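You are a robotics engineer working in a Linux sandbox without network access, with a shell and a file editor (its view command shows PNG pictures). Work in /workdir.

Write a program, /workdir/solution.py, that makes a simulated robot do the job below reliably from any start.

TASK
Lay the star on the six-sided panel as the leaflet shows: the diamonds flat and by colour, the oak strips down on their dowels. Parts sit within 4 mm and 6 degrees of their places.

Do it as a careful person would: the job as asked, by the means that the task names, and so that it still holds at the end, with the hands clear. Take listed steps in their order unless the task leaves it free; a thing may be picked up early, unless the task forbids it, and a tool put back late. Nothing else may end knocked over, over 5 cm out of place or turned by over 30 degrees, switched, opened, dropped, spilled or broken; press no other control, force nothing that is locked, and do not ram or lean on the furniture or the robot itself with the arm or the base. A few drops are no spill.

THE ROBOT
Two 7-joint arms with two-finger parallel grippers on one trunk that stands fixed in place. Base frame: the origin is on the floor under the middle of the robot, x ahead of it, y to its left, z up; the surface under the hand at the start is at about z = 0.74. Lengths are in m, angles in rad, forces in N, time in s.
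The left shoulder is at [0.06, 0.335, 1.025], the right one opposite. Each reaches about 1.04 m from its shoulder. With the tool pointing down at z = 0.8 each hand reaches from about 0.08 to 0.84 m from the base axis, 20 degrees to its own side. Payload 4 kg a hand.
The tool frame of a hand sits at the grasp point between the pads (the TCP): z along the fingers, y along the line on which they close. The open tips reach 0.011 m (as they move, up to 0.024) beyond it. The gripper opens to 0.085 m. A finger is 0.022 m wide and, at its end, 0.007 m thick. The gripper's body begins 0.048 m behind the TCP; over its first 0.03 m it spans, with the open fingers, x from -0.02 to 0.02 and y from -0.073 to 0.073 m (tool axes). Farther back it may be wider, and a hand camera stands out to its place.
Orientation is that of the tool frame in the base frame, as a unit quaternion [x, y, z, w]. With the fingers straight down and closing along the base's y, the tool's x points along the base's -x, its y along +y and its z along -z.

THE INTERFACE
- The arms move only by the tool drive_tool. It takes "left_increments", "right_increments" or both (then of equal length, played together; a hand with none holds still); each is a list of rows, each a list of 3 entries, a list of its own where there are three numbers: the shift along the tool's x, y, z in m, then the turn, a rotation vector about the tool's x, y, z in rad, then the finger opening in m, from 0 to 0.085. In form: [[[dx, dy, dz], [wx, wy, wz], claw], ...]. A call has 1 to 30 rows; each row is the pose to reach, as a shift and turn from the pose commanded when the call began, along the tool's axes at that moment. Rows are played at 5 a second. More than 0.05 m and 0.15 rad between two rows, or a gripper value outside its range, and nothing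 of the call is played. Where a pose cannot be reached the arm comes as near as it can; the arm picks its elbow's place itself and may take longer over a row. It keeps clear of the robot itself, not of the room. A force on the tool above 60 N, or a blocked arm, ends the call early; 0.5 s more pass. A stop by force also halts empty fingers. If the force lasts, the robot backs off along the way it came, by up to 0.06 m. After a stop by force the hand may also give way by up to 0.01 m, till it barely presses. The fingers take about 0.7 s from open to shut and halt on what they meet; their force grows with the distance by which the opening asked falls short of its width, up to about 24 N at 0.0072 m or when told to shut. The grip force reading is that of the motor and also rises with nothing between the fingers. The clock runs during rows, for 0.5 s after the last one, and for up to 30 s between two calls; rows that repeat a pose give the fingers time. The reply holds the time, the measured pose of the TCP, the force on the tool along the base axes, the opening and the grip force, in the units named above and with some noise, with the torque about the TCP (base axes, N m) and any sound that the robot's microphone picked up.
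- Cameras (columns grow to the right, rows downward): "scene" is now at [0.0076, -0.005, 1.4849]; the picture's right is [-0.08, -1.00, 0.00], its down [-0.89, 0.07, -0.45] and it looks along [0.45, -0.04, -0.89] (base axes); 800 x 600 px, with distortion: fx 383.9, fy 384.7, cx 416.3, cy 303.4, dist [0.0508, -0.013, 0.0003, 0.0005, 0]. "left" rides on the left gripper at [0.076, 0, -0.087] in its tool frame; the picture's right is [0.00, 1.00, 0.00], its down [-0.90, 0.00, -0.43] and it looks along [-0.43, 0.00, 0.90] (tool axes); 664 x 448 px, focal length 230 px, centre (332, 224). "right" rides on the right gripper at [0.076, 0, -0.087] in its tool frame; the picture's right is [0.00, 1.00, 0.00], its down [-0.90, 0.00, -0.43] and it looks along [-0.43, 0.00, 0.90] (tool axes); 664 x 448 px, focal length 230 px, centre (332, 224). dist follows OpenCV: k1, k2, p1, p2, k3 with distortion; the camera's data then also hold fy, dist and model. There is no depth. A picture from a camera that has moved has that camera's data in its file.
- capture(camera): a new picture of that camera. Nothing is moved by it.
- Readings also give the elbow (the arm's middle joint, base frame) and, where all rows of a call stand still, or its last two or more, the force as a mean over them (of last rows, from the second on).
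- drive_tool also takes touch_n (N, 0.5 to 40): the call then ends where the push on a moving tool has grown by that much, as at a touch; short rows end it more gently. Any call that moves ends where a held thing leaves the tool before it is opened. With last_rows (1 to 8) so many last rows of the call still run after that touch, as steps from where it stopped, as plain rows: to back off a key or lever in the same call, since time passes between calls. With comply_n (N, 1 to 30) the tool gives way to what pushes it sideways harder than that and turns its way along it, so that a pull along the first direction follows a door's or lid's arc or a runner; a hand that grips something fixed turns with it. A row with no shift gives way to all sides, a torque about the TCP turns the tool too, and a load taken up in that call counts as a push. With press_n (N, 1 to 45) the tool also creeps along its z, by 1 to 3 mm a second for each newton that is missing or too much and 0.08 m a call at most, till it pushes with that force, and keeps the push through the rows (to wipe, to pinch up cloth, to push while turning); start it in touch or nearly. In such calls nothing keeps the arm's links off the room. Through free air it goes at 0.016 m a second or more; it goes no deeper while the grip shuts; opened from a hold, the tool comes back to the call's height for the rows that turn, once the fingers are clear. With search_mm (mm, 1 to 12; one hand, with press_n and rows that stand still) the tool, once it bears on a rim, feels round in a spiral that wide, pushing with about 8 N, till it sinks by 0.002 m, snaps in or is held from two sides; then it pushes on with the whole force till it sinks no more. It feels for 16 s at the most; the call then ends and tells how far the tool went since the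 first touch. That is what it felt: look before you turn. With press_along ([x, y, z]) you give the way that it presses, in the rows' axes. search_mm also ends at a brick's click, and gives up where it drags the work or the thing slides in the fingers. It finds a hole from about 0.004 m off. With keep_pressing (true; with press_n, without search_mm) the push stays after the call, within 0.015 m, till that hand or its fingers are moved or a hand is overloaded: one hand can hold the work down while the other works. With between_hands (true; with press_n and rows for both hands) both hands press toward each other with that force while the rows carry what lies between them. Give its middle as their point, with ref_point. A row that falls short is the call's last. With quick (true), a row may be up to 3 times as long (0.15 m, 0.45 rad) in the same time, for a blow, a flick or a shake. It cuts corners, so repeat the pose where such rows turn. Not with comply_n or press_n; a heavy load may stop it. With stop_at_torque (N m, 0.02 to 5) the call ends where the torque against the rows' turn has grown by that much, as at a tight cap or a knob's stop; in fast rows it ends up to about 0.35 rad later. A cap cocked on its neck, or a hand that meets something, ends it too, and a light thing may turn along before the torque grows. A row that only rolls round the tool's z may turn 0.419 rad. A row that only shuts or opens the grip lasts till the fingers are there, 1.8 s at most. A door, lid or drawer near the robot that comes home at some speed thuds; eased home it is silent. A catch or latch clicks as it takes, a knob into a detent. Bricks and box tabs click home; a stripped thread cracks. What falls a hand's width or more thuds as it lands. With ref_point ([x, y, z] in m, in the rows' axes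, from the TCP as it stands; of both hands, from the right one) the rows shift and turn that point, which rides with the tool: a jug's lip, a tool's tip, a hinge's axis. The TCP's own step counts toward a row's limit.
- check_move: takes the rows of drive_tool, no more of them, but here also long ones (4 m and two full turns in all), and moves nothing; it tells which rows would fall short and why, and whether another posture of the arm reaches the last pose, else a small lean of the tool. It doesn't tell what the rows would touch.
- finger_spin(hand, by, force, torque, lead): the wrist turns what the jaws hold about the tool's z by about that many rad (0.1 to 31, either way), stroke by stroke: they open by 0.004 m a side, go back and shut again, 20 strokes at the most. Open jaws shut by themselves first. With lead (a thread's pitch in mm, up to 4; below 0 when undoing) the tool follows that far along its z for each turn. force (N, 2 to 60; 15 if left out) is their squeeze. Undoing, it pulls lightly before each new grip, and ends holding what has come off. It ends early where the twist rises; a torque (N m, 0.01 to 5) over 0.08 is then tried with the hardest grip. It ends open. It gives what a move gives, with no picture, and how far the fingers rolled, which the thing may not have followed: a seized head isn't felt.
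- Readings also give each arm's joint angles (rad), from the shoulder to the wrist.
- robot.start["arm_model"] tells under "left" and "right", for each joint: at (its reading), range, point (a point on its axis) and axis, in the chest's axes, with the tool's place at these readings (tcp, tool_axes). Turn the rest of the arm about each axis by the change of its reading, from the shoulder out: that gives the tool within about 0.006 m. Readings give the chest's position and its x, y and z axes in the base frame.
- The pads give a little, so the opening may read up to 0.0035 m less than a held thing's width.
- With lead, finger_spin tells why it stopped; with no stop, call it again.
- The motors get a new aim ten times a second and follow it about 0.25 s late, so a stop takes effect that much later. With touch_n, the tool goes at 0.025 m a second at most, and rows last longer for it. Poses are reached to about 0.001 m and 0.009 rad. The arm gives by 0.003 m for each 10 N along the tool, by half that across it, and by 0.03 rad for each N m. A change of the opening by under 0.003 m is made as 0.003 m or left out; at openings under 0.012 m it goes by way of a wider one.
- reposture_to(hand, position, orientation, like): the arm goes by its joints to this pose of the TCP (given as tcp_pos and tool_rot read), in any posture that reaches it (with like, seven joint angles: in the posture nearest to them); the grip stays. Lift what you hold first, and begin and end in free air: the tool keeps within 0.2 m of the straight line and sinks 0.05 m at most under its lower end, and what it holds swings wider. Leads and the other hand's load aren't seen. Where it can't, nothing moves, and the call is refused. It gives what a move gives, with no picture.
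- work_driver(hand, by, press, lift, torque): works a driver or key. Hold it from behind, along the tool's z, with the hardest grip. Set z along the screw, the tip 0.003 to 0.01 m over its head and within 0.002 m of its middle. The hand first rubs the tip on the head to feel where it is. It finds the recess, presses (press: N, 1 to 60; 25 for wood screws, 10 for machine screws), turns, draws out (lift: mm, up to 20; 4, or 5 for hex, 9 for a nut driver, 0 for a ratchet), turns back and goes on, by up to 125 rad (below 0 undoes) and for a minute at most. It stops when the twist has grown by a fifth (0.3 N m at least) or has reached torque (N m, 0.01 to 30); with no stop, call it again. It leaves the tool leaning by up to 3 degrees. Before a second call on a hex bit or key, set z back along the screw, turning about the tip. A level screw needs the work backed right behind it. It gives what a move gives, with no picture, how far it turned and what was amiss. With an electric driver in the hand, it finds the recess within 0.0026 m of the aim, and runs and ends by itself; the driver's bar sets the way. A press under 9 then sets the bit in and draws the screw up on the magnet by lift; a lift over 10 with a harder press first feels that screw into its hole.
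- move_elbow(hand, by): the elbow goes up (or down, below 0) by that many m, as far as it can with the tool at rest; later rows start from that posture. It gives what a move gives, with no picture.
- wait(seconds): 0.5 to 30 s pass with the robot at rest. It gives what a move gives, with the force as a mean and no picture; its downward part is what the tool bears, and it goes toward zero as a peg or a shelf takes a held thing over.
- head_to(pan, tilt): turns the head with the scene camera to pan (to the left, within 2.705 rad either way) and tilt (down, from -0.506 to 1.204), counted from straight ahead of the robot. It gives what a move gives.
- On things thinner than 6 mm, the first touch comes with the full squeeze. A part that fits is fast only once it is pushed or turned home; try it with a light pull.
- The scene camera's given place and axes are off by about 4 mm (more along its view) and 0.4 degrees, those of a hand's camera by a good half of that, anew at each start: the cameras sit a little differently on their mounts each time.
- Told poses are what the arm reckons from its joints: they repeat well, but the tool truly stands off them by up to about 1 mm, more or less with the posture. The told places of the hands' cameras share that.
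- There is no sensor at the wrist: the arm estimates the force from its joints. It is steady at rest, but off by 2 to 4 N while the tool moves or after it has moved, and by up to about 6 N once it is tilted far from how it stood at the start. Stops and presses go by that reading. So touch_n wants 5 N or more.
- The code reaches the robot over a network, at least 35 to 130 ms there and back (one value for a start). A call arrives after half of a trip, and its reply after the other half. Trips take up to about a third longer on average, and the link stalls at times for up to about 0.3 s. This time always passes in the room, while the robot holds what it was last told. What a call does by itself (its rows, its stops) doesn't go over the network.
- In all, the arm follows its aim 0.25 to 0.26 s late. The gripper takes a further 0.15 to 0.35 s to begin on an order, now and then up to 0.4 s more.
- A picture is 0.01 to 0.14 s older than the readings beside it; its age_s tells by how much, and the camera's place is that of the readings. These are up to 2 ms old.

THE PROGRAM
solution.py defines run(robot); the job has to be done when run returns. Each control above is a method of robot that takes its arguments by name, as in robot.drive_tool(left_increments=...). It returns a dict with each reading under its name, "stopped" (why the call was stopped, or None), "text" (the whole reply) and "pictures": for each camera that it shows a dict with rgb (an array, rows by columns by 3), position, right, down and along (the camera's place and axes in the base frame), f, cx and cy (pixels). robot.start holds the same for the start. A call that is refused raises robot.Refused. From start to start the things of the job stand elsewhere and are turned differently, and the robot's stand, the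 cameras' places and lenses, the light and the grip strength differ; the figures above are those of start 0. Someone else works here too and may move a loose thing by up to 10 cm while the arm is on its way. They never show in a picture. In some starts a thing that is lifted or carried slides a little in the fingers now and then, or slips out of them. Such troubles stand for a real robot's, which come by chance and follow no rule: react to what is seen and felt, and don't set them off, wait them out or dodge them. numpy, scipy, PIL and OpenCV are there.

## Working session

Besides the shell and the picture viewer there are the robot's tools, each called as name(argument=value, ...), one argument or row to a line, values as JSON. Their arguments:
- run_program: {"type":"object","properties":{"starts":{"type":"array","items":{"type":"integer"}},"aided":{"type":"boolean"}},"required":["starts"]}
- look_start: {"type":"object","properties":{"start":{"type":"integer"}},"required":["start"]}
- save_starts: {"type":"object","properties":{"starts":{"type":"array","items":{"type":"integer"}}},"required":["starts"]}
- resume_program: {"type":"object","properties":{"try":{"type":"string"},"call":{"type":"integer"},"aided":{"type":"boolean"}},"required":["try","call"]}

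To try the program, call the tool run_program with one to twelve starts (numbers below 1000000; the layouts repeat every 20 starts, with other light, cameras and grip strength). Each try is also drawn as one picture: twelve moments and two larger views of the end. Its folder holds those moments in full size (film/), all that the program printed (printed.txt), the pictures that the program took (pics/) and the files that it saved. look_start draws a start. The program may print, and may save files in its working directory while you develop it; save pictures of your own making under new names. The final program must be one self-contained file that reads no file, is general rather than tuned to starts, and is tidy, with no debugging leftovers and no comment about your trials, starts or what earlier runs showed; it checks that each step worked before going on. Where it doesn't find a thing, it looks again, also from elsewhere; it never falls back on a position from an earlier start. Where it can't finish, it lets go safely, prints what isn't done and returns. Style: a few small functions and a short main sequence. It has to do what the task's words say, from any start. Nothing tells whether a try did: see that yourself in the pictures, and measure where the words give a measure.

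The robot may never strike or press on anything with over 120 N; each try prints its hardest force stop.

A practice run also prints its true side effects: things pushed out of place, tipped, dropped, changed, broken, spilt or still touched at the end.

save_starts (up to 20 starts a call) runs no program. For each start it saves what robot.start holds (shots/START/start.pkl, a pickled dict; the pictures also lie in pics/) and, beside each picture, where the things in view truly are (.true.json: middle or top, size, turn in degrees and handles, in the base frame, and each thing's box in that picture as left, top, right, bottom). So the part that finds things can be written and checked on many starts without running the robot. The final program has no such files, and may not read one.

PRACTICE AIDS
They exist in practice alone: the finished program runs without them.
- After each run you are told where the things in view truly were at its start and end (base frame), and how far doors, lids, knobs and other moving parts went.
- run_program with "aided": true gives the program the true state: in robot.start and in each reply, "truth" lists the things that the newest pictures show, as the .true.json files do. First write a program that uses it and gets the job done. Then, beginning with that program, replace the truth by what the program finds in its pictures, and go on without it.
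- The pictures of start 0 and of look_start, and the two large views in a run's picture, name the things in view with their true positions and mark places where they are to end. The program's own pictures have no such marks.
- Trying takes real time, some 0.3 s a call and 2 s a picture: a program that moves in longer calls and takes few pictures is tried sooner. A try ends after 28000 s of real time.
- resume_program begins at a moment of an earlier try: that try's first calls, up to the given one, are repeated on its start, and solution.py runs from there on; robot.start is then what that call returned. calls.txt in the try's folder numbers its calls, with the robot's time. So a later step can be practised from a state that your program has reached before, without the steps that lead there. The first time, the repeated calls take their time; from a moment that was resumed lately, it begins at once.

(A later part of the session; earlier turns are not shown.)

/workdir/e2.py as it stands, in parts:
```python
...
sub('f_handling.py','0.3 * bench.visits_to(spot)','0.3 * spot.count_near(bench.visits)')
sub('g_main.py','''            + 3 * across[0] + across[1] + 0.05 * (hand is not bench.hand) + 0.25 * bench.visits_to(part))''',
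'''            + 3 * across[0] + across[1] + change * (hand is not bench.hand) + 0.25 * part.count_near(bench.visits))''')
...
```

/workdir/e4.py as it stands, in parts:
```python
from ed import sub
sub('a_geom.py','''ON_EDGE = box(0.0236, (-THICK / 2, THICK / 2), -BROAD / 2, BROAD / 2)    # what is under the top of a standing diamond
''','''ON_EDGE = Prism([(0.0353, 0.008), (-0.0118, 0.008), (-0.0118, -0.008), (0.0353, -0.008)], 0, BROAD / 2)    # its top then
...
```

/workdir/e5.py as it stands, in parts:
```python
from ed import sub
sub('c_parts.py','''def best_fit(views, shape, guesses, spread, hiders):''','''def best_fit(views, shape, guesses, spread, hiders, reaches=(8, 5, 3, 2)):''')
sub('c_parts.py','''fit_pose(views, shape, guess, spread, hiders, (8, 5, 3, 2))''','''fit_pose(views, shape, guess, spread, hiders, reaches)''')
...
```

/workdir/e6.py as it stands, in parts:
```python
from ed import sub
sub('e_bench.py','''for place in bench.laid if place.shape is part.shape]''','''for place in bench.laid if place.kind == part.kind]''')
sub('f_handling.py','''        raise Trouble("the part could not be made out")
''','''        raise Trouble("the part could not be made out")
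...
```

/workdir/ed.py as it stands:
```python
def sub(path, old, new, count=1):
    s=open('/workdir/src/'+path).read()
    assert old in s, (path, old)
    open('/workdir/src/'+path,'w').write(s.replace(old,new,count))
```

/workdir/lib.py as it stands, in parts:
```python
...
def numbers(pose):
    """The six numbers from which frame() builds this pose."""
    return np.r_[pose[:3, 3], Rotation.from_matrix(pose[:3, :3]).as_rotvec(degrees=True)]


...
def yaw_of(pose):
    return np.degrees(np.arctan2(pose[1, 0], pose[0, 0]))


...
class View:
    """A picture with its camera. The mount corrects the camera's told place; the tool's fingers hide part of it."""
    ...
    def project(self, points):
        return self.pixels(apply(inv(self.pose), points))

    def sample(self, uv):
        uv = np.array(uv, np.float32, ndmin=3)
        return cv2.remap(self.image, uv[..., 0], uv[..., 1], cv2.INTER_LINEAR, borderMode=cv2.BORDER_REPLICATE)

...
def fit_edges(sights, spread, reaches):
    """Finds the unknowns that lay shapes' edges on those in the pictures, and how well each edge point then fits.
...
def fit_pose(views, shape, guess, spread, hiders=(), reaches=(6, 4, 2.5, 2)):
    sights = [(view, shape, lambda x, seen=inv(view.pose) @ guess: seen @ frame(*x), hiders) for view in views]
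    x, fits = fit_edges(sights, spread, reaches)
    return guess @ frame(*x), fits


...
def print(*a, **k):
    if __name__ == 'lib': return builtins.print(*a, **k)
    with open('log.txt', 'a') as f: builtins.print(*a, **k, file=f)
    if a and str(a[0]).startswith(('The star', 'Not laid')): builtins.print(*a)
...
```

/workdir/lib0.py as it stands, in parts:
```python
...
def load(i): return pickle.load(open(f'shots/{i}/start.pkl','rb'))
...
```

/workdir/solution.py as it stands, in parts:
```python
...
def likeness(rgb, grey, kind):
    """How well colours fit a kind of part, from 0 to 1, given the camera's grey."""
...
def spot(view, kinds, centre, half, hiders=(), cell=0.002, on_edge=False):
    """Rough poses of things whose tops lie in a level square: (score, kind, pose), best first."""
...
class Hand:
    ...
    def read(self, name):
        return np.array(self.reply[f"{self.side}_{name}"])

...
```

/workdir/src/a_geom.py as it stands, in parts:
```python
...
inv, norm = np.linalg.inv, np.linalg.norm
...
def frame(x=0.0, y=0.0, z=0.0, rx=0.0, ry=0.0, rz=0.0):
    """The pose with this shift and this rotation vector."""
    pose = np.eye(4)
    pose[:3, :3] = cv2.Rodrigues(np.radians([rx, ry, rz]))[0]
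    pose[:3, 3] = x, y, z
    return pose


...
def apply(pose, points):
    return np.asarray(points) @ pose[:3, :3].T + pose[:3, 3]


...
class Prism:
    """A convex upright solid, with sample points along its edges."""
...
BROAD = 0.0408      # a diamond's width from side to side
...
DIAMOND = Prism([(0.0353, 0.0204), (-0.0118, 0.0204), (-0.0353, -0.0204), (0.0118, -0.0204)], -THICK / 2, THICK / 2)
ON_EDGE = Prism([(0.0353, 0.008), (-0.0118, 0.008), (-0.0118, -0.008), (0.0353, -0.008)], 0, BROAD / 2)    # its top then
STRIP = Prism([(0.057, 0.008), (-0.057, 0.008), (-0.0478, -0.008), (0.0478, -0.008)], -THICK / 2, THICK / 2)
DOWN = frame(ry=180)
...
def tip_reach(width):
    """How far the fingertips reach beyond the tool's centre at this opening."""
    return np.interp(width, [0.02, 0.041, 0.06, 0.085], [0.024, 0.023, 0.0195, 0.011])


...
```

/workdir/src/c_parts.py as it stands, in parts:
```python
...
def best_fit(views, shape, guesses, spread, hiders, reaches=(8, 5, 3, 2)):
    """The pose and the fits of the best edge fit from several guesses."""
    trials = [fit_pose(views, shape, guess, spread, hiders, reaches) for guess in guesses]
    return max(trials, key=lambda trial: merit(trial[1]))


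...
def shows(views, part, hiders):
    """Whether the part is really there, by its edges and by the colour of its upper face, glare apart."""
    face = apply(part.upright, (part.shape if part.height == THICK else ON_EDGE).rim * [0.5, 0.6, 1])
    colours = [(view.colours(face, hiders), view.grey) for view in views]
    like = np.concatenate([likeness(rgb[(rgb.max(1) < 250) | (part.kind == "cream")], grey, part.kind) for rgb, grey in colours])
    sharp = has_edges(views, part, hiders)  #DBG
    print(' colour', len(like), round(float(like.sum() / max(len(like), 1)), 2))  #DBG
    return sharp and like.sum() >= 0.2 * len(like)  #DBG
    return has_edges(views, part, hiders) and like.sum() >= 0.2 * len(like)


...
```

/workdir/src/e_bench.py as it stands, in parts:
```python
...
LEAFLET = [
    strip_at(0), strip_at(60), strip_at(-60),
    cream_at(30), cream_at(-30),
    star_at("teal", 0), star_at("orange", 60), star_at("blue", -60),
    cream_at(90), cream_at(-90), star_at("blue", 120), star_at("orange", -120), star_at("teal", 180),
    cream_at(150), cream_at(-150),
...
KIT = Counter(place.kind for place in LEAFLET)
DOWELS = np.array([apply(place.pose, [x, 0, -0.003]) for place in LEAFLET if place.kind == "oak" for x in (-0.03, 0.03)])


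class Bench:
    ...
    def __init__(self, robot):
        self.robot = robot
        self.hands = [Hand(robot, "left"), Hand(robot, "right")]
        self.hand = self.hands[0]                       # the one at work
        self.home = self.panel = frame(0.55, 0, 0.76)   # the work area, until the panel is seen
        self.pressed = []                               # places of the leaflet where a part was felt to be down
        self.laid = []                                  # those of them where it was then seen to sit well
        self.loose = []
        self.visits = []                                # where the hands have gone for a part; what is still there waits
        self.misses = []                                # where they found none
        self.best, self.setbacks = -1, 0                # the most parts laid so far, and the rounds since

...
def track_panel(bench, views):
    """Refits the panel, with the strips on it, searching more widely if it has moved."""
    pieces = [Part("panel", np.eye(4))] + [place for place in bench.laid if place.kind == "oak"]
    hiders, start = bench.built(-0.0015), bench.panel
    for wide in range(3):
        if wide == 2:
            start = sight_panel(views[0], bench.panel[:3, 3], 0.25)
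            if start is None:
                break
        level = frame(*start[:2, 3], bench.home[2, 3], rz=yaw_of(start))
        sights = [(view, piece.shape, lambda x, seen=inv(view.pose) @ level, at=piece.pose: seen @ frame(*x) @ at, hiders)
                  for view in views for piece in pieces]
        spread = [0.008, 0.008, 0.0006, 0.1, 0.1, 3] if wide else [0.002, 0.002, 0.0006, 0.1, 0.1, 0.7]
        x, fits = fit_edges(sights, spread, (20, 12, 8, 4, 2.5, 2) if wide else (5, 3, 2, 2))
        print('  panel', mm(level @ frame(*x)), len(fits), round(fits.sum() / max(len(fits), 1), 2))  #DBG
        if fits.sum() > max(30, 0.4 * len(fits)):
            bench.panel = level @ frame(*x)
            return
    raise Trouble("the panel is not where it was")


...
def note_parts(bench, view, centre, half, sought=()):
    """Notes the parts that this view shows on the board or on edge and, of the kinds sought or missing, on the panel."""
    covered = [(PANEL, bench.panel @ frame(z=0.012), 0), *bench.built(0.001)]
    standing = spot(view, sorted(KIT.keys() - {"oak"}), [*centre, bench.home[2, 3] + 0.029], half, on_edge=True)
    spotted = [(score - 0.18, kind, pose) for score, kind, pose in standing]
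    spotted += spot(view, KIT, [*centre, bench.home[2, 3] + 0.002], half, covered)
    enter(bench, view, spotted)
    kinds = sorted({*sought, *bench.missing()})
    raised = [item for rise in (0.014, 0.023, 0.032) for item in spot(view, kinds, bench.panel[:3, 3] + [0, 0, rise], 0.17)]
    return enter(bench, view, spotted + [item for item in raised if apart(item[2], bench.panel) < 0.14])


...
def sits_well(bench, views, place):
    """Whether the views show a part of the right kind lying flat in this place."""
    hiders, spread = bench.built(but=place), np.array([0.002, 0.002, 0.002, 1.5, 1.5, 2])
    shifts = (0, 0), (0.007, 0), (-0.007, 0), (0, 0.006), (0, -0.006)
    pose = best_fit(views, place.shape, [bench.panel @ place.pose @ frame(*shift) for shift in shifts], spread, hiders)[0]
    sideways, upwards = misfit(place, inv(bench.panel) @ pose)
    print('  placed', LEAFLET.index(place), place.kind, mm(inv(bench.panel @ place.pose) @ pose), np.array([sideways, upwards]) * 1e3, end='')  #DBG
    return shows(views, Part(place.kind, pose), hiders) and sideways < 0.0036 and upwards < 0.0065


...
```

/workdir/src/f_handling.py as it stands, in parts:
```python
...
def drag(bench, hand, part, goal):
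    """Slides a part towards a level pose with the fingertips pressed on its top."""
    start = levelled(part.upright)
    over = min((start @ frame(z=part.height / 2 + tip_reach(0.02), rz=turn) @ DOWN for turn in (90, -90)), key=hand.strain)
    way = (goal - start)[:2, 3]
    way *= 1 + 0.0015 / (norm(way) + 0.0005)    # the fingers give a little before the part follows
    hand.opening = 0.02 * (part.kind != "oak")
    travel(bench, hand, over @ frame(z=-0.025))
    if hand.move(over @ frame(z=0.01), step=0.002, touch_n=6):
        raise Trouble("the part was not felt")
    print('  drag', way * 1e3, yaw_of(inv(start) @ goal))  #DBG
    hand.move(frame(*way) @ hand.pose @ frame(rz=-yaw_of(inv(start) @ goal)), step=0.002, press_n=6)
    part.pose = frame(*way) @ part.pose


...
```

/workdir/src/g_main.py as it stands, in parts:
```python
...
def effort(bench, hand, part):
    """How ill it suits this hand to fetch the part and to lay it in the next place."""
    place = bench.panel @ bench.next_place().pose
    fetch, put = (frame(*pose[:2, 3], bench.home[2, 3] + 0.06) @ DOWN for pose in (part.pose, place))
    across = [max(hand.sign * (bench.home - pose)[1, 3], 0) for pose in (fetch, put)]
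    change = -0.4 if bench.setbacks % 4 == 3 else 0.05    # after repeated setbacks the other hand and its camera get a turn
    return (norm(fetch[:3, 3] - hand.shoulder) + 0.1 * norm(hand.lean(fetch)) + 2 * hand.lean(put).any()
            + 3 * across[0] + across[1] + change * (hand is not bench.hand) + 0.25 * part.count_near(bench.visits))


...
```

```bash
cd /workdir && python3 - <<'EOF'
from ed import sub
sub('a_geom.py', 'ON_EDGE = Prism([(0.0353, 0.008), (-0.0118, 0.008), (-0.0118, -0.008), (0.0353, -0.008)], 0, BROAD / 2)    # its top then\n',
 '# The top of a diamond that stands on edge.\nON_EDGE = Prism([(0.0353, 0.008), (-0.0118, 0.008), (-0.0118, -0.008), (0.0353, -0.008)], 0, BROAD / 2)\n')
sub('c_parts.py', '''    like = np.concatenate([likeness(rgb[(rgb.max(1) < 250) | (part.kind == "cream")], grey, part.kind) for rgb, grey in colours])
''', '''    like = np.concatenate([likeness(rgb[(rgb.max(1) < 250) | (part.kind == "cream")], grey, part.kind)
                           for rgb, grey in colours])
''')
sub('e_bench.py', '''DOWELS = np.array([apply(place.pose, [x, 0, -0.003]) for place in LEAFLET if place.kind == "oak" for x in (-0.03, 0.03)])
''', '''DOWELS = np.array([apply(place.pose, [x, 0, -0.003])
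                   for place in LEAFLET if place.kind == "oak" for x in (-0.03, 0.03)])
''')
sub('e_bench.py', '# where the hands have gone for a part; what is still there waits', '# where the hands have gone for a part')
sub('e_bench.py', '''        sights = [(view, piece.shape, lambda x, seen=inv(view.pose) @ level, at=piece.pose: seen @ frame(*x) @ at, hiders)
                  for view in views for piece in pieces]
''', '''        sights = [(view, piece.shape, lambda x, seen=inv(view.pose) @ level, at=piece.pose: seen @ frame(*x) @ at,
                   hiders) for view in views for piece in pieces]
''')
sub('e_bench.py', 'Notes the parts that this view shows on the board or on edge and, of the kinds sought or missing, on the panel.', 'Notes the parts seen on the board or on edge and, of the kinds sought or missing, on the panel.')
sub('e_bench.py', '''    raised = [item for rise in (0.014, 0.023, 0.032) for item in spot(view, kinds, bench.panel[:3, 3] + [0, 0, rise], 0.17)]
''', '''    raised = [item for rise in (0.014, 0.023, 0.032)
              for item in spot(view, kinds, bench.panel[:3, 3] + [0, 0, rise], 0.17)]
''')
sub('e_bench.py', '''    pose = best_fit(views, place.shape, [bench.panel @ place.pose @ frame(*shift) for shift in shifts], spread, hiders)[0]
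''', '''    guesses = [bench.panel @ place.pose @ frame(*shift) for shift in shifts]
    pose = best_fit(views, place.shape, guesses, spread, hiders)[0]
''')
sub('f_handling.py', '''    over = min((start @ frame(z=part.height / 2 + tip_reach(0.02), rz=turn) @ DOWN for turn in (90, -90)), key=hand.strain)
''', '''    height = part.height / 2 + tip_reach(0.02)
    over = min((start @ frame(z=height, rz=turn) @ DOWN for turn in (90, -90)), key=hand.strain)
''')
sub('g_main.py', '# after repeated setbacks the other hand and its camera get a turn', '# after repeated setbacks the other hand gets a turn')
EOF
sh build.sh final; awk '{ if (length($0) > 120) print FILENAME": "FNR": "length($0) }' solution.py; python3 - <<'EOF'
import ast, re
src=open('/workdir/solution.py').read()
t=ast.parse(src)
names=[n.name for n in ast.walk(t) if isinstance(n,(ast.FunctionDef,ast.ClassDef))]
for n in names:
    c=len(re.findall(r'\b'+n+r'\b',src))
    if c<2: print('unused',n)
print(len(names), max((n.end_lineno-n.lineno+1,n.name) for n in ast.walk(t) if isinstance(n,ast.FunctionDef)))
EOF
md5sum solution.py; cp solution.py old/final_031.py
```

```text
unused run
121 (28, 'enter')
f8af5cf0576f5ce39d6a5f8b510bc095  solution.py
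```

run_program(
  starts=[100,101,102,103,104,105,106,107,108,109],
)

```text
start 100: the program ran to its end; ended at 1314 s after 658 calls; force stops 0; side effects: none; picture: runs/031_start100/film.png
truly, at the start (base frame, m): oak edge strip middle [0.617, -0.293, 0.757], turned -90.0 degrees; oak edge strip middle [0.639, 0.114, 0.757], turned -134.0 degrees; oak edge strip middle [0.617, -0.433, 0.757], turned -90.0 degrees; oak edge strip middle [0.635, 0.324, 0.757], turned 90.0 degrees; oak edge strip middle [0.572, -0.363, 0.757], turned -90.0 degrees; oak edge strip middle [0.572, 0.207, 0.757], turned -90.0 degrees; teal diamond middle [0.49, -0.273, 0.757], turned -6.0 degrees; orange diamond middle [0.385, 0.212, 0.757], turned 1.0 degrees; blue diamond middle [0.536, 0.322, 0.757], turned -135.0 degrees; teal diamond middle [0.359, -0.511, 0.756], turned 173.0 degrees; orange diamond middle [0.332, 0.127, 0.757], turned -62.0 degrees; blue diamond middle [0.49, -0.368, 0.757], turned 3.0 degrees; cream diamond middle [0.37, -0.306, 0.757], turned 114.0 degrees; cream diamond middle [0.369, -0.417, 0.757], turned 69.0 degrees; cream diamond middle [0.382, 0.345, 0.757], turned 61.0 degrees; cream diamond middle [0.517, 0.092, 0.757], turned 85.0 degrees
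truly, at the end (base frame, m): oak edge strip middle [0.532, -0.157, 0.769], turned -150.0 degrees; oak edge strip middle [0.44, -0.157, 0.769], turned 150.0 degrees; oak edge strip middle [0.578, -0.077, 0.769], turned -90.0 degrees; oak edge strip middle [0.44, 0.002, 0.769], turned 30.0 degrees; oak edge strip middle [0.395, -0.078, 0.769], turned 90.0 degrees; oak edge strip middle [0.531, 0.002, 0.769], turned -30.0 degrees; teal diamond middle [0.444, -0.078, 0.769], turned 1.0 degrees; orange diamond middle [0.466, -0.114, 0.769], turned 60.0 degrees; blue diamond middle [0.466, -0.042, 0.769], turned -60.0 degrees; teal diamond middle [0.528, -0.077, 0.769], turned 180.0 degrees; orange diamond middle [0.508, -0.041, 0.769], turned -120.0 degrees; blue diamond middle [0.507, -0.113, 0.769], turned -60.0 degrees; cream diamond middle [0.548, -0.041, 0.769], turned 120.0 degrees; cream diamond middle [0.549, -0.112, 0.769], turned 60.0 degrees; cream diamond middle [0.487, -0.006, 0.769], turned 0.0 degrees; cream diamond middle [0.424, -0.114, 0.769], turned 122.0 degrees
Looking again: the part could not be made out
Looking again: the part is not where it was
Looking again: the part is not down
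Looking again: the part is not where it was
The star is laid.

start 101: the program ran to its end; ended at 1240 s after 670 calls; force stops 0; side effects: none; picture: runs/031_start101/film.png
truly, at the start (base frame, m): oak edge strip middle [0.758, -0.186, 0.756], turned -178.0 degrees; oak edge strip middle [0.737, 0.303, 0.757], turned 50.0 degrees; oak edge strip middle [0.717, -0.283, 0.757], turned -90.0 degrees; oak edge strip middle [0.76, 0.455, 0.755], turned -112.0 degrees; oak edge strip middle [0.672, -0.213, 0.757], turned -90.0 degrees; oak edge strip middle [0.672, 0.357, 0.757], turned -90.0 degrees; teal diamond middle [0.601, -0.141, 0.757], turned 8.0 degrees; orange diamond middle [0.459, 0.372, 0.757], turned 10.0 degrees; blue diamond middle [0.648, 0.472, 0.757], turned 42.0 degrees; teal diamond middle [0.473, -0.337, 0.757], turned -169.0 degrees; orange diamond middle [0.485, 0.267, 0.757], turned -4.0 degrees; blue diamond middle [0.59, -0.218, 0.757], turned 3.0 degrees; cream diamond middle [0.485, -0.123, 0.757], turned -3.0 degrees; cream diamond middle [0.444, -0.224, 0.757], turned 166.0 degrees; cream diamond middle [0.504, 0.459, 0.757], turned -10.0 degrees; cream diamond middle [0.62, 0.255, 0.757], turned -82.0 degrees
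truly, at the end (base frame, m): oak edge strip middle [0.497, 0.072, 0.769], turned 90.0 degrees; oak edge strip middle [0.635, 0.153, 0.769], turned -30.0 degrees; oak edge strip middle [0.543, -0.007, 0.769], turned 151.0 degrees; oak edge strip middle [0.543, 0.152, 0.769], turned 31.0 degrees; oak edge strip middle [0.636, -0.006, 0.769], turned -149.0 degrees; oak edge strip middle [0.681, 0.074, 0.769], turned -90.0 degrees; teal diamond middle [0.547, 0.072, 0.769], turned 0.0 degrees; orange diamond middle [0.569, 0.036, 0.769], turned 61.0 degrees; blue diamond middle [0.569, 0.108, 0.769], turned 120.0 degrees; teal diamond middle [0.632, 0.073, 0.769], turned -180.0 degrees; orange diamond middle [0.611, 0.108, 0.769], turned 60.0 degrees; blue diamond middle [0.611, 0.037, 0.769], turned -60.0 degrees; cream diamond middle [0.589, 0.145, 0.769], turned 0.0 degrees; cream diamond middle [0.652, 0.038, 0.769], turned -120.0 degrees; cream diamond middle [0.652, 0.11, 0.769], turned -60.0 degrees; cream diamond middle [0.527, 0.036, 0.769], turned -59.0 degrees
Looking again: stopped in row 16 (left hand): the held thing left the tool; the commanded pose is now the measured one
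Looking again: stopped in row 3 (left hand): the held thing left the tool; the commanded pose is now the measured one
Looking again: stopped in row 16 (right hand): the held thing left the tool; the commanded pose is now the measured one
Looking again: the part could not be made out
Looking again: the part is not where it was
The star is laid.

start 102: the program ran to its end; ended at 1137 s after 606 calls; force stops 0; side effects: none; picture: runs/031_start102/film.png
truly, at the start (base frame, m): oak edge strip middle [0.672, -0.256, 0.757], turned 160.0 degrees; oak edge strip middle [0.695, 0.114, 0.757], turned 116.0 degrees; oak edge strip middle [0.699, -0.419, 0.757], turned 48.0 degrees; oak edge strip middle [0.712, 0.309, 0.755], turned -119.0 degrees; oak edge strip middle [0.622, -0.363, 0.757], turned -90.0 degrees; oak edge strip middle [0.622, 0.207, 0.757], turned -90.0 degrees; teal diamond middle [0.54, -0.252, 0.757], turned 69.0 degrees; orange diamond middle [0.435, 0.212, 0.757], turned 1.0 degrees; blue diamond middle [0.557, 0.313, 0.757], turned -9.0 degrees; teal diamond middle [0.373, -0.507, 0.757], turned -48.0 degrees; orange diamond middle [0.419, 0.13, 0.757], turned -170.0 degrees; blue diamond middle [0.54, -0.368, 0.757], turned 3.0 degrees; cream diamond middle [0.374, -0.202, 0.757], turned -69.0 degrees; cream diamond middle [0.393, -0.341, 0.757], turned -177.0 degrees; cream diamond middle [0.439, 0.354, 0.757], turned -106.0 degrees; cream diamond middle [0.54, 0.117, 0.757], turned 5.0 degrees
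truly, at the end (base frame, m): oak edge strip middle [0.584, -0.157, 0.769], turned -150.0 degrees; oak edge strip middle [0.447, -0.078, 0.769], turned 90.0 degrees; oak edge strip middle [0.493, -0.157, 0.769], turned 150.0 degrees; oak edge strip middle [0.493, 0.001, 0.769], turned 30.0 degrees; oak edge strip middle [0.63, -0.078, 0.769], turned -90.0 degrees; oak edge strip middle [0.584, 0.002, 0.769], turned -30.0 degrees; teal diamond middle [0.498, -0.077, 0.769], turned 0.0 degrees; orange diamond middle [0.561, -0.041, 0.769], turned 60.0 degrees; blue diamond middle [0.519, -0.041, 0.769], turned -60.0 degrees; teal diamond middle [0.581, -0.077, 0.769], turned 0.0 degrees; orange diamond middle [0.518, -0.114, 0.769], turned -120.0 degrees; blue diamond middle [0.56, -0.112, 0.769], turned -61.0 degrees; cream diamond middle [0.601, -0.114, 0.769], turned -120.0 degrees; cream diamond middle [0.602, -0.041, 0.769], turned 120.0 degrees; cream diamond middle [0.539, -0.005, 0.769], turned -180.0 degrees; cream diamond middle [0.476, -0.113, 0.769], turned -60.0 degrees
Looking again: the part does not sit in the fingers as it should
Looking again: stopped in row 15 (left hand): the held thing left the tool; the commanded pose is now the measured one
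The star is laid.

start 103: the program ran to its end; ended at 1143 s after 602 calls; force stops 0; side effects: none; picture: runs/031_start103/film.png
truly, at the start (base frame, m): oak edge strip middle [0.666, -0.046, 0.757], turned -93.0 degrees; oak edge strip middle [0.667, 0.287, 0.757], turned -90.0 degrees; oak edge strip middle [0.717, -0.273, 0.754], turned 41.0 degrees; oak edge strip middle [0.716, 0.475, 0.748], turned 100.0 degrees; oak edge strip middle [0.622, -0.213, 0.757], turned -90.0 degrees; oak edge strip middle [0.622, 0.357, 0.757], turned -90.0 degrees; teal diamond middle [0.543, -0.141, 0.757], turned 6.0 degrees; orange diamond middle [0.423, 0.388, 0.757], turned -65.0 degrees; blue diamond middle [0.553, 0.51, 0.755], turned 20.0 degrees; teal diamond middle [0.415, -0.335, 0.757], turned -88.0 degrees; orange diamond middle [0.435, 0.267, 0.757], turned -4.0 degrees; blue diamond middle [0.54, -0.218, 0.757], turned 3.0 degrees; cream diamond middle [0.366, -0.087, 0.756], turned 113.0 degrees; cream diamond middle [0.401, -0.202, 0.757], turned 34.0 degrees; cream diamond middle [0.361, 0.496, 0.754], turned 61.0 degrees; cream diamond middle [0.54, 0.267, 0.757], turned 5.0 degrees
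truly, at the end (base frame, m): oak edge strip middle [0.446, 0.072, 0.769], turned 90.0 degrees; oak edge strip middle [0.584, 0.152, 0.769], turned -30.0 degrees; oak edge strip middle [0.584, -0.007, 0.769], turned -150.0 degrees; oak edge strip middle [0.492, 0.151, 0.769], turned 30.0 degrees; oak edge strip middle [0.492, -0.007, 0.769], turned 150.0 degrees; oak edge strip middle [0.629, 0.072, 0.769], turned -90.0 degrees; teal diamond middle [0.496, 0.072, 0.769], turned 0.0 degrees; orange diamond middle [0.56, 0.109, 0.769], turned -120.0 degrees; blue diamond middle [0.517, 0.109, 0.769], turned 120.0 degrees; teal diamond middle [0.58, 0.073, 0.769], turned 0.0 degrees; orange diamond middle [0.517, 0.036, 0.769], turned 60.0 degrees; blue diamond middle [0.559, 0.037, 0.769], turned -60.0 degrees; cream diamond middle [0.538, 0.145, 0.769], turned 180.0 degrees; cream diamond middle [0.601, 0.037, 0.769], turned 60.0 degrees; cream diamond middle [0.601, 0.109, 0.769], turned 120.0 degrees; cream diamond middle [0.475, 0.108, 0.769], turned 60.0 degrees
Looking again: the part could not be made out
The star is laid.

start 104: the program ran to its end; ended at 1154 s after 630 calls; force stops 0; side effects: none; picture: runs/031_start104/film.png
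truly, at the start (base frame, m): oak edge strip middle [0.711, -0.306, 0.748], turned -88.0 degrees; oak edge strip middle [0.668, 0.07, 0.757], turned 102.0 degrees; oak edge strip middle [0.667, -0.433, 0.757], turned -90.0 degrees; oak edge strip middle [0.715, 0.312, 0.754], turned -110.0 degrees; oak edge strip middle [0.622, -0.363, 0.757], turned -90.0 degrees; oak edge strip middle [0.622, 0.207, 0.757], turned -90.0 degrees; teal diamond middle [0.54, -0.273, 0.757], turned -6.0 degrees; orange diamond middle [0.386, 0.205, 0.757], turned 175.0 degrees; blue diamond middle [0.511, 0.303, 0.757], turned -29.0 degrees; teal diamond middle [0.397, -0.516, 0.755], turned -111.0 degrees; orange diamond middle [0.377, 0.092, 0.757], turned 73.0 degrees; blue diamond middle [0.54, -0.368, 0.757], turned 3.0 degrees; cream diamond middle [0.435, -0.273, 0.757], turned -3.0 degrees; cream diamond middle [0.435, -0.368, 0.757], turned 4.0 degrees; cream diamond middle [0.377, 0.318, 0.757], turned -45.0 degrees; cream diamond middle [0.54, 0.117, 0.757], turned 5.0 degrees
truly, at the end (base frame, m): oak edge strip middle [0.447, -0.078, 0.769], turned 90.0 degrees; oak edge strip middle [0.493, 0.001, 0.769], turned 30.0 degrees; oak edge strip middle [0.585, -0.158, 0.769], turned -149.0 degrees; oak edge strip middle [0.493, -0.158, 0.769], turned 151.0 degrees; oak edge strip middle [0.631, -0.078, 0.769], turned -90.0 degrees; oak edge strip middle [0.585, 0.001, 0.769], turned -30.0 degrees; teal diamond middle [0.498, -0.079, 0.769], turned 0.0 degrees; orange diamond middle [0.56, -0.043, 0.769], turned -120.0 degrees; blue diamond middle [0.561, -0.114, 0.769], turned -60.0 degrees; teal diamond middle [0.582, -0.078, 0.769], turned -180.0 degrees; orange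 diamond middle [0.519, -0.115, 0.769], turned 61.0 degrees; blue diamond middle [0.519, -0.041, 0.769], turned -60.0 degrees; cream diamond middle [0.54, -0.151, 0.769], turned 0.0 degrees; cream diamond middle [0.602, -0.114, 0.769], turned 60.0 degrees; cream diamond middle [0.602, -0.042, 0.769], turned -60.0 degrees; cream diamond middle [0.477, -0.043, 0.769], turned 60.0 degrees
Looking again: the part does not sit in the fingers as it should
The star is laid.

start 105: the program ran to its end; ended at 1082 s after 576 calls; force stops 0; side effects: none; picture: runs/031_start105/film.png
truly, at the start (base frame, m): oak edge strip middle [0.667, -0.134, 0.748], turned 89.0 degrees; oak edge strip middle [0.669, 0.291, 0.748], turned 97.0 degrees; oak edge strip middle [0.662, -0.286, 0.755], turned -162.0 degrees; oak edge strip middle [0.628, 0.451, 0.757], turned 178.0 degrees; oak edge strip middle [0.572, -0.213, 0.757], turned -90.0 degrees; oak edge strip middle [0.572, 0.357, 0.757], turned -90.0 degrees; teal diamond middle [0.49, -0.123, 0.757], turned -6.0 degrees; orange diamond middle [0.385, 0.362, 0.757], turned 1.0 degrees; blue diamond middle [0.49, 0.457, 0.757], turned -5.0 degrees; teal diamond middle [0.379, -0.348, 0.757], turned 33.0 degrees; orange diamond middle [0.385, 0.267, 0.757], turned -4.0 degrees; blue diamond middle [0.49, -0.218, 0.757], turned 3.0 degrees; cream diamond middle [0.338, -0.117, 0.757], turned 85.0 degrees; cream diamond middle [0.353, -0.251, 0.757], turned 156.0 degrees; cream diamond middle [0.385, 0.457, 0.757], turned -2.0 degrees; cream diamond middle [0.49, 0.267, 0.757], turned 5.0 degrees
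truly, at the end (base frame, m): oak edge strip middle [0.439, -0.007, 0.769], turned 151.0 degrees; oak edge strip middle [0.394, 0.072, 0.769], turned 90.0 degrees; oak edge strip middle [0.531, -0.007, 0.769], turned -150.0 degrees; oak edge strip middle [0.439, 0.152, 0.769], turned 30.0 degrees; oak edge strip middle [0.577, 0.073, 0.769], turned -90.0 degrees; oak edge strip middle [0.531, 0.152, 0.769], turned -30.0 degrees; teal diamond middle [0.443, 0.073, 0.769], turned 0.0 degrees; orange diamond middle [0.506, 0.108, 0.769], turned 60.0 degrees; blue diamond middle [0.507, 0.037, 0.769], turned -60.0 degrees; teal diamond middle [0.528, 0.073, 0.769], turned 0.0 degrees; orange diamond middle [0.465, 0.036, 0.769], turned 60.0 degrees; blue diamond middle [0.464, 0.11, 0.769], turned -61.0 degrees; cream diamond middle [0.548, 0.037, 0.769], turned 60.0 degrees; cream diamond middle [0.547, 0.109, 0.769], turned 120.0 degrees; cream diamond middle [0.486, 0.145, 0.769], turned 0.0 degrees; cream diamond middle [0.423, 0.036, 0.769], turned -60.0 degrees
The star is laid.

start 106: the program ran to its end; ended at 1015 s after 545 calls; force stops 0; side effects: none; picture: runs/031_start106/film.png
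truly, at the start (base frame, m): oak edge strip middle [0.64, -0.279, 0.757], turned -55.0 degrees; oak edge strip middle [0.638, 0.04, 0.757], turned -94.0 degrees; oak edge strip middle [0.617, -0.433, 0.757], turned -90.0 degrees; oak edge strip middle [0.645, 0.289, 0.757], turned -118.0 degrees; oak edge strip middle [0.572, -0.363, 0.757], turned -90.0 degrees; oak edge strip middle [0.619, 0.156, 0.757], turned 24.0 degrees; teal diamond middle [0.49, -0.273, 0.757], turned -6.0 degrees; orange diamond middle [0.436, 0.231, 0.757], turned 104.0 degrees; blue diamond middle [0.509, 0.34, 0.757], turned -142.0 degrees; teal diamond middle [0.353, -0.463, 0.757], turned 79.0 degrees; orange diamond middle [0.362, 0.106, 0.757], turned 21.0 degrees; blue diamond middle [0.462, -0.365, 0.757], turned 16.0 degrees; cream diamond middle [0.341, -0.163, 0.757], turned 84.0 degrees; cream diamond middle [0.342, -0.313, 0.757], turned 115.0 degrees; cream diamond middle [0.344, 0.291, 0.757], turned 5.0 degrees; cream diamond middle [0.497, 0.1, 0.757], turned 58.0 degrees
truly, at the end (base frame, m): oak edge strip middle [0.444, -0.158, 0.769], turned 151.0 degrees; oak edge strip middle [0.397, -0.079, 0.769], turned 91.0 degrees; oak edge strip middle [0.535, -0.157, 0.769], turned -149.0 degrees; oak edge strip middle [0.534, 0.001, 0.769], turned -29.0 degrees; oak edge strip middle [0.58, -0.077, 0.769], turned -89.0 degrees; oak edge strip middle [0.442, 0.001, 0.769], turned 31.0 degrees; teal diamond middle [0.448, -0.078, 0.769], turned 1.0 degrees; orange diamond middle [0.469, -0.115, 0.769], turned 61.0 degrees; blue diamond middle [0.469, -0.043, 0.769], turned -59.0 degrees; teal diamond middle [0.531, -0.077, 0.769], turned 1.0 degrees; orange diamond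 middle [0.51, -0.041, 0.769], turned 61.0 degrees; blue diamond middle [0.511, -0.112, 0.769], turned -60.0 degrees; cream diamond middle [0.552, -0.113, 0.769], turned 61.0 degrees; cream diamond middle [0.551, -0.041, 0.769], turned 121.0 degrees; cream diamond middle [0.488, -0.006, 0.769], turned 1.0 degrees; cream diamond middle [0.427, -0.115, 0.769], turned 121.0 degrees
Looking again: stopped in row 5 (left hand): the held thing left the tool; the commanded pose is now the measured one
The star is laid.

start 107: the program ran to its end; ended at 1247 s after 660 calls; force stops 0; side effects: none; picture: runs/031_start107/film.png
truly, at the start (base frame, m): oak edge strip middle [0.743, -0.219, 0.757], turned 127.0 degrees; oak edge strip middle [0.717, 0.137, 0.757], turned -90.0 degrees; oak edge strip middle [0.717, -0.433, 0.757], turned -90.0 degrees; oak edge strip middle [0.717, 0.277, 0.757], turned -90.0 degrees; oak edge strip middle [0.672, -0.363, 0.757], turned -90.0 degrees; oak edge strip middle [0.672, 0.207, 0.757], turned -90.0 degrees; teal diamond middle [0.602, -0.288, 0.757], turned 105.0 degrees; orange diamond middle [0.446, 0.221, 0.757], turned -51.0 degrees; blue diamond middle [0.616, 0.295, 0.757], turned -78.0 degrees; teal diamond middle [0.536, -0.511, 0.756], turned 64.0 degrees; orange diamond middle [0.412, 0.056, 0.755], turned -76.0 degrees; blue diamond middle [0.576, -0.398, 0.757], turned 82.0 degrees; cream diamond middle [0.505, -0.258, 0.757], turned -109.0 degrees; cream diamond middle [0.429, -0.366, 0.757], turned 139.0 degrees; cream diamond middle [0.485, 0.307, 0.757], turned -2.0 degrees; cream diamond middle [0.59, 0.117, 0.757], turned 5.0 degrees
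truly, at the end (base frame, m): oak edge strip middle [0.634, -0.157, 0.769], turned -149.0 degrees; oak edge strip middle [0.497, -0.078, 0.769], turned 90.0 degrees; oak edge strip middle [0.68, -0.078, 0.769], turned -90.0 degrees; oak edge strip middle [0.542, -0.157, 0.769], turned 151.0 degrees; oak edge strip middle [0.542, 0.001, 0.769], turned 30.0 degrees; oak edge strip middle [0.634, 0.001, 0.769], turned -29.0 degrees; teal diamond middle [0.547, -0.078, 0.769], turned 180.0 degrees; orange diamond middle [0.61, -0.042, 0.769], turned -120.0 degrees; blue diamond middle [0.568, -0.042, 0.769], turned -61.0 degrees; teal diamond middle [0.631, -0.077, 0.769], turned 0.0 degrees; orange diamond middle [0.567, -0.114, 0.769], turned -120.0 degrees; blue diamond middle [0.608, -0.112, 0.769], turned 120.0 degrees; cream diamond middle [0.651, -0.114, 0.769], turned -120.0 degrees; cream diamond middle [0.651, -0.041, 0.769], turned 120.0 degrees; cream diamond middle [0.588, -0.006, 0.769], turned 0.0 degrees; cream diamond middle [0.526, -0.042, 0.769], turned 60.0 degrees
Looking again: the fingers missed the part
Looking again: stopped in row 7 (right hand): the held thing left the tool; the commanded pose is now the measured one
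Looking again: stopped in row 6 (left hand): the held thing left the tool; the commanded pose is now the measured one
Looking again: the part does not sit in the fingers as it should
Looking again: stopped in row 12 (left hand): the held thing left the tool; the commanded pose is now the measured one
The star is laid.

start 108: the program ran to its end; ended at 1007 s after 562 calls; force stops 0; side effects: none; picture: runs/031_start108/film.png
truly, at the start (base frame, m): oak edge strip middle [0.716, -0.148, 0.748], turned -91.0 degrees; oak edge strip middle [0.696, 0.213, 0.757], turned -75.0 degrees; oak edge strip middle [0.667, -0.283, 0.757], turned -90.0 degrees; oak edge strip middle [0.692, 0.422, 0.757], turned 62.0 degrees; oak edge strip middle [0.622, -0.213, 0.757], turned -90.0 degrees; oak edge strip middle [0.622, 0.357, 0.757], turned -90.0 degrees; teal diamond middle [0.555, -0.119, 0.757], turned 108.0 degrees; orange diamond middle [0.404, 0.357, 0.757], turned -59.0 degrees; blue diamond middle [0.551, 0.509, 0.756], turned 113.0 degrees; teal diamond middle [0.431, -0.336, 0.757], turned 22.0 degrees; orange diamond middle [0.433, 0.252, 0.757], turned -16.0 degrees; blue diamond middle [0.54, -0.218, 0.757], turned 3.0 degrees; cream diamond middle [0.462, -0.099, 0.757], turned -174.0 degrees; cream diamond middle [0.406, -0.209, 0.757], turned -152.0 degrees; cream diamond middle [0.437, 0.476, 0.757], turned 77.0 degrees; cream diamond middle [0.554, 0.276, 0.757], turned 59.0 degrees
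truly, at the end (base frame, m): oak edge strip middle [0.491, -0.007, 0.769], turned 150.0 degrees; oak edge strip middle [0.49, 0.151, 0.769], turned 30.0 degrees; oak edge strip middle [0.583, -0.007, 0.769], turned -149.0 degrees; oak edge strip middle [0.445, 0.072, 0.769], turned 90.0 degrees; oak edge strip middle [0.628, 0.072, 0.769], turned -90.0 degrees; oak edge strip middle [0.582, 0.151, 0.769], turned -30.0 degrees; teal diamond middle [0.495, 0.072, 0.769], turned -179.0 degrees; orange diamond middle [0.558, 0.108, 0.769], turned -120.0 degrees; blue diamond middle [0.516, 0.108, 0.769], turned 120.0 degrees; teal diamond middle [0.579, 0.073, 0.769], turned 0.0 degrees; orange diamond middle [0.516, 0.035, 0.769], turned 61.0 degrees; blue diamond middle [0.558, 0.038, 0.769], turned -60.0 degrees; cream diamond middle [0.6, 0.037, 0.769], turned -119.0 degrees; cream diamond middle [0.599, 0.109, 0.769], turned 120.0 degrees; cream diamond middle [0.536, 0.144, 0.769], turned 0.0 degrees; cream diamond middle [0.475, 0.036, 0.769], turned 120.0 degrees
The star is laid.

start 109: the program ran to its end; ended at 1027 s after 554 calls; force stops 0; side effects: none; picture: runs/031_start109/film.png
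truly, at the start (base frame, m): oak edge strip middle [0.722, -0.101, 0.757], turned -98.0 degrees; oak edge strip middle [0.758, 0.187, 0.756], turned -126.0 degrees; oak edge strip middle [0.766, -0.298, 0.748], turned -88.0 degrees; oak edge strip middle [0.733, 0.42, 0.757], turned -95.0 degrees; oak edge strip middle [0.672, -0.263, 0.757], turned -90.0 degrees; oak edge strip middle [0.672, 0.307, 0.757], turned -90.0 degrees; teal diamond middle [0.646, -0.166, 0.757], turned 2.0 degrees; orange diamond middle [0.461, 0.344, 0.757], turned -70.0 degrees; blue diamond middle [0.615, 0.427, 0.757], turned -159.0 degrees; teal diamond middle [0.485, -0.363, 0.757], turned 2.0 degrees; orange diamond middle [0.485, 0.217, 0.757], turned -4.0 degrees; blue diamond middle [0.59, -0.268, 0.757], turned 3.0 degrees; cream diamond middle [0.468, -0.205, 0.757], turned 0.0 degrees; cream diamond middle [0.485, -0.268, 0.757], turned 4.0 degrees; cream diamond middle [0.439, 0.437, 0.757], turned -3.0 degrees; cream diamond middle [0.611, 0.206, 0.757], turned 82.0 degrees
truly, at the end (base frame, m): oak edge strip middle [0.634, -0.058, 0.769], turned -150.0 degrees; oak edge strip middle [0.497, 0.022, 0.769], turned 90.0 degrees; oak edge strip middle [0.543, -0.057, 0.769], turned 150.0 degrees; oak edge strip middle [0.543, 0.101, 0.769], turned 29.0 degrees; oak edge strip middle [0.68, 0.021, 0.769], turned -90.0 degrees; oak edge strip middle [0.634, 0.101, 0.769], turned -31.0 degrees; teal diamond middle [0.547, 0.023, 0.769], turned 0.0 degrees; orange diamond middle [0.609, 0.057, 0.769], turned -121.0 degrees; blue diamond middle [0.61, -0.015, 0.769], turned -60.0 degrees; teal diamond middle [0.63, 0.022, 0.769], turned 0.0 degrees; orange diamond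 middle [0.568, -0.015, 0.769], turned 61.0 degrees; blue diamond middle [0.568, 0.059, 0.769], turned -60.0 degrees; cream diamond middle [0.589, -0.05, 0.769], turned 0.0 degrees; cream diamond middle [0.651, -0.014, 0.769], turned 60.0 degrees; cream diamond middle [0.651, 0.057, 0.769], turned -60.0 degrees; cream diamond middle [0.527, -0.014, 0.769], turned 120.0 degrees
Looking again: the part could not be made out
The star is laid.
```

```bash
cd /workdir && ls runs/031_start100 runs/031_start100/film && ls runs/031_start100/pics | tail -6 && cat runs/031_start100/printed.txt | cut -c1-300 | tail; cat runs/031_start100/pics/$(ls runs/031_start100/pics | grep json | tail -1)
```

```text
runs/031_start100:
calls.txt
film
film.png
pics
printed.txt
solution.py

runs/031_start100/film:
00_0s.png
01_40s.png
02_83s.png
03_157s.png
04_218s.png
05_305s.png
06_427s.png
07_590s.png
08_775s.png
09_960s.png
10_1125s.png
11_1314s.png
698_right.json
698_right.png
711_right.json
711_right.png
713_right.json
713_right.png
Looking again: the part could not be made out
Looking again: the part is not where it was
Looking again: the part is not down
Looking again: the part is not where it was
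The star is laid.
{"position": [0.5398, -0.0361, 0.9777], "right": [1.0, 0.0019, -0.0012], "down": [0.0022, -0.9012, 0.4336], "along": [-0.0002, -0.4336, -0.9012], "f": 230.3, "cx": 332.0, "cy": 224.0, "age_s": 0.105}
```

```bash
cd /workdir && cat > ends031.txt <<'EOF'
100 o .532 -.157 -150 o .44 -.157 150 o .578 -.077 -90 o .44 .002 30 o .395 -.078 90 o .531 .002 -30 t .444 -.078 1 r .466 -.114 60 b .466 -.042 -60 t .528 -.077 180 r .508 -.041 -120 b .507 -.113 -60 c .548 -.041 120 c .549 -.112 60 c .487 -.006 0 c .424 -.114 122
101 o .497 .072 90 o .635 .153 -30 o .543 -.007 151 o .543 .152 31 o .636 -.006 -149 o .681 .074 -90 t .547 .072 0 r .569 .036 61 b .569 .108 120 t .632 .073 -180 r .611 .108 60 b .611 .037 -60 c .589 .145 0 c .652 .038 -120 c .652 .11 -60 c .527 .036 -59
102 o .584 -.157 -150 o .447 -.078 90 o .493 -.157 150 o .493 .001 30 o .63 -.078 -90 o .584 .002 -30 t .498 -.077 0 r .561 -.041 60 b .519 -.041 -60 t .581 -.077 0 r .518 -.114 -120 b .56 -.112 -61 c .601 -.114 -120 c .602 -.041 120 c .539 -.005 -180 c .476 -.113 -60
103 o .446 .072 90 o .584 .152 -30 o .584 -.007 -150 o .492 .151 30 o .492 -.007 150 o .629 .072 -90 t .496 .072 0 r .56 .109 -120 b .517 .109 120 t .58 .073 0 r .517 .036 60 b .559 .037 -60 c .538 .145 180 c .601 .037 60 c .601 .109 120 c .475 .108 60
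104 o .447 -.078 90 o .493 .001 30 o .585 -.158 -149 o .493 -.158 151 o .631 -.078 -90 o .585 .001 -30 t .498 -.079 0 r .56 -.043 -120 b .561 -.114 -60 t .582 -.078 -180 r .519 -.115 61 b .519 -.041 -60 c .54 -.151 0 c .602 -.114 60 c .602 -.042 -60 c .477 -.043 60
105 o .439 -.007 151 o .394 .072 90 o .531 -.007 -150 o .439 .152 30 o .577 .073 -90 o .531 .152 -30 t .443 .073 0 r .506 .108 60 b .507 .037 -60 t .528 .073 0 r .465 .036 60 b .464 .11 -61 c .548 .037 60 c .547 .109 120 c .486 .145 0 c .423 .036 -60
106 o .444 -.158 151 o .397 -.079 91 o .535 -.157 -149 o .534 .001 -29 o .58 -.077 -89 o .442 .001 31 t .448 -.078 1 r .469 -.115 61 b .469 -.043 -59 t .531 -.077 1 r .51 -.041 61 b .511 -.112 -60 c .552 -.113 61 c .551 -.041 121 c .488 -.006 1 c .427 -.115 121
107 o .634 -.157 -149 o .497 -.078 90 o .68 -.078 -90 o .542 -.157 151 o .542 .001 30 o .634 .001 -29 t .547 -.078 180 r .61 -.042 -120 b .568 -.042 -61 t .631 -.077 0 r .567 -.114 -120 b .608 -.112 120 c .651 -.114 -120 c .651 -.041 120 c .588 -.006 0 c .526 -.042 60
108 o .491 -.007 150 o .49 .151 30 o .583 -.007 -149 o .445 .072 90 o .628 .072 -90 o .582 .151 -30 t .495 .072 -179 r .558 .108 -120 b .516 .108 120 t .579 .073 0 r .516 .035 61 b .558 .038 -60 c .6 .037 -119 c .599 .109 120 c .536 .144 0 c .475 .036 120
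109 o .634 -.058 -150 o .497 .022 90 o .543 -.057 150 o .543 .101 29 o .68 .021 -90 o .634 .101 -31 t .547 .023 0 r .609 .057 -121 b .61 -.015 -60 t .63 .022 0 r .568 -.015 61 b .568 .059 -60 c .589 -.05 0 c .651 -.014 60 c .651 .057 -60 c .527 -.014 120
EOF
cat > verify.py <<'EOF'
import sys, json, glob, cv2, numpy as np
from PIL import Image
import lib as L
run=sys.argv[1]
K=dict(o='oak',t='teal',r='orange',b='blue',c='cream')
tiles=[]
for line in open(f'ends{run}.txt'):
    w=line.split(); s=w[0]; items=[(K[w[i]],float(w[i+1]),float(w[i+2]),float(w[i+3])) for i in range(1,len(w),4)]
    oak=np.array([i[1:3] for i in items if i[0]=='oak']); c=oak.mean(0)
    ang=np.degrees(np.arctan2(*(oak-c).T[::-1])); yaw=np.mean((ang+30)%60-30)
    panel=L.frame(*c,0.761,rz=yaw); used=[]; dd=[]; da=[]
    for k,x,y,a in items:
        p=min((p for p in L.LEAFLET if p.kind==k),key=lambda p:np.hypot(*((panel@p.pose)[:2,3]-[x,y])))
        assert p not in used; used.append(p); P=panel@p.pose
        dd.append(np.hypot(*(P[:2,3]-[x,y]))*1e3)
        da.append(abs((a-L.yaw_of(P)+180)%360-180) if k=='oak' else abs((a-L.yaw_of(P)-30+90)%180-90))
    d=f'runs/{run}_start{s}/pics/'
    fs=[f for f in sorted(glob.glob(d+'*.json'),key=lambda f:int(f.split('/')[-1].split('_')[0])) if 'scene' not in f][-2:]
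    views=[]
    for f in fs:
        pic=json.load(open(f)); pic['rgb']=np.array(Image.open(f[:-4]+'png').convert('RGB')); v=L.View(pic)
        sights=[(v,p.shape,lambda x,at=panel@p.pose,t=v.told:L.inv(t@L.frame(*x))@at,[(q.shape,panel@q.pose,-0.0015) for q in L.LEAFLET]) for p in used]
        x,_=L.fit_edges(sights,[0.003]*3+[0.4]*3,(8,5,3,2,2)); v.pose=v.told@L.frame(*x); views.append(v)
    out=[]
    for p in L.LEAFLET:
        if p in used: continue
        pose,fits=L.fit_pose(views,p.shape,panel@p.pose,np.array([.003,.003,.002,1.5,1.5,3]),[(q.shape,panel@q.pose,-0.0005) for q in L.LEAFLET if q is not p],(6,4,3,2))
        n=L.numbers(L.inv(panel@p.pose)@pose); out.append(f'{p.kind} {np.hypot(*n[:2])*1e3:.1f}mm z{n[2]*1e3:+.1f} {n[5]:+.1f}deg fit {fits.mean():.2f}')
    print(s,f'listed: max {max(dd):.1f} mm {max(da):.1f} deg | unlisted:', '; '.join(out))
    t=np.linspace(0.125,-0.125,380); g=np.stack(np.meshgrid(t,t,indexing='ij'),-1); G=np.concatenate([g+c,np.full((380,380,1),0.777)],-1)
    v=views[-1]; im=np.clip(v.sample(v.project(G)),0,255).astype(np.uint8)[...,::-1].copy()
    cv2.putText(im,s,(4,22),0,0.8,(0,0,255),2); tiles.append(im)
while len(tiles)%5: tiles.append(tiles[0]*0)
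cv2.imwrite('pics/ends.png',np.vstack([np.hstack(tiles[i:i+5]) for i in range(0,len(tiles),5)]))
EOF
python3 verify.py 031
```

```text
100 listed: max 1.5 mm 1.8 deg | unlisted: cream 0.4mm z-0.3 -0.1deg fit 0.81; cream 0.7mm z-0.2 -0.1deg fit 0.92
101 listed: max 1.7 mm 0.6 deg | unlisted: cream 0.4mm z-0.0 -0.2deg fit 0.93; cream 0.5mm z-0.4 -0.1deg fit 0.95
102 listed: max 2.0 mm 1.1 deg | unlisted: cream 0.4mm z-0.2 +0.4deg fit 0.88; cream 0.7mm z+0.3 -0.1deg fit 0.95
103 listed: max 1.7 mm 0.1 deg | unlisted: cream 0.3mm z-1.6 +0.4deg fit 0.91; cream 0.4mm z-1.0 -0.0deg fit 0.93
104 listed: max 1.6 mm 1.0 deg | unlisted: cream 0.2mm z-0.2 -0.1deg fit 0.93; cream 0.4mm z-1.0 -0.5deg fit 0.94
105 listed: max 1.6 mm 1.1 deg | unlisted: cream 0.4mm z-0.3 +0.3deg fit 0.91; cream 0.1mm z-0.6 -0.5deg fit 0.94
106 listed: max 2.3 mm 0.5 deg | unlisted: cream 0.5mm z-0.2 -0.0deg fit 0.85; cream 0.5mm z-0.2 -0.5deg fit 0.95
107 listed: max 2.1 mm 1.0 deg | unlisted: cream 0.6mm z+0.1 +0.3deg fit 0.92; cream 1.1mm z+0.2 -0.1deg fit 0.94
108 listed: max 2.0 mm 0.8 deg | unlisted: cream 0.7mm z-0.1 +0.4deg fit 0.89; cream 0.4mm z-0.1 -0.2deg fit 0.91
109 listed: max 1.3 mm 1.2 deg | unlisted: cream 0.6mm z+0.0 -0.7deg fit 0.91; cream 1.1mm z-0.3 -0.2deg fit 0.87
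```

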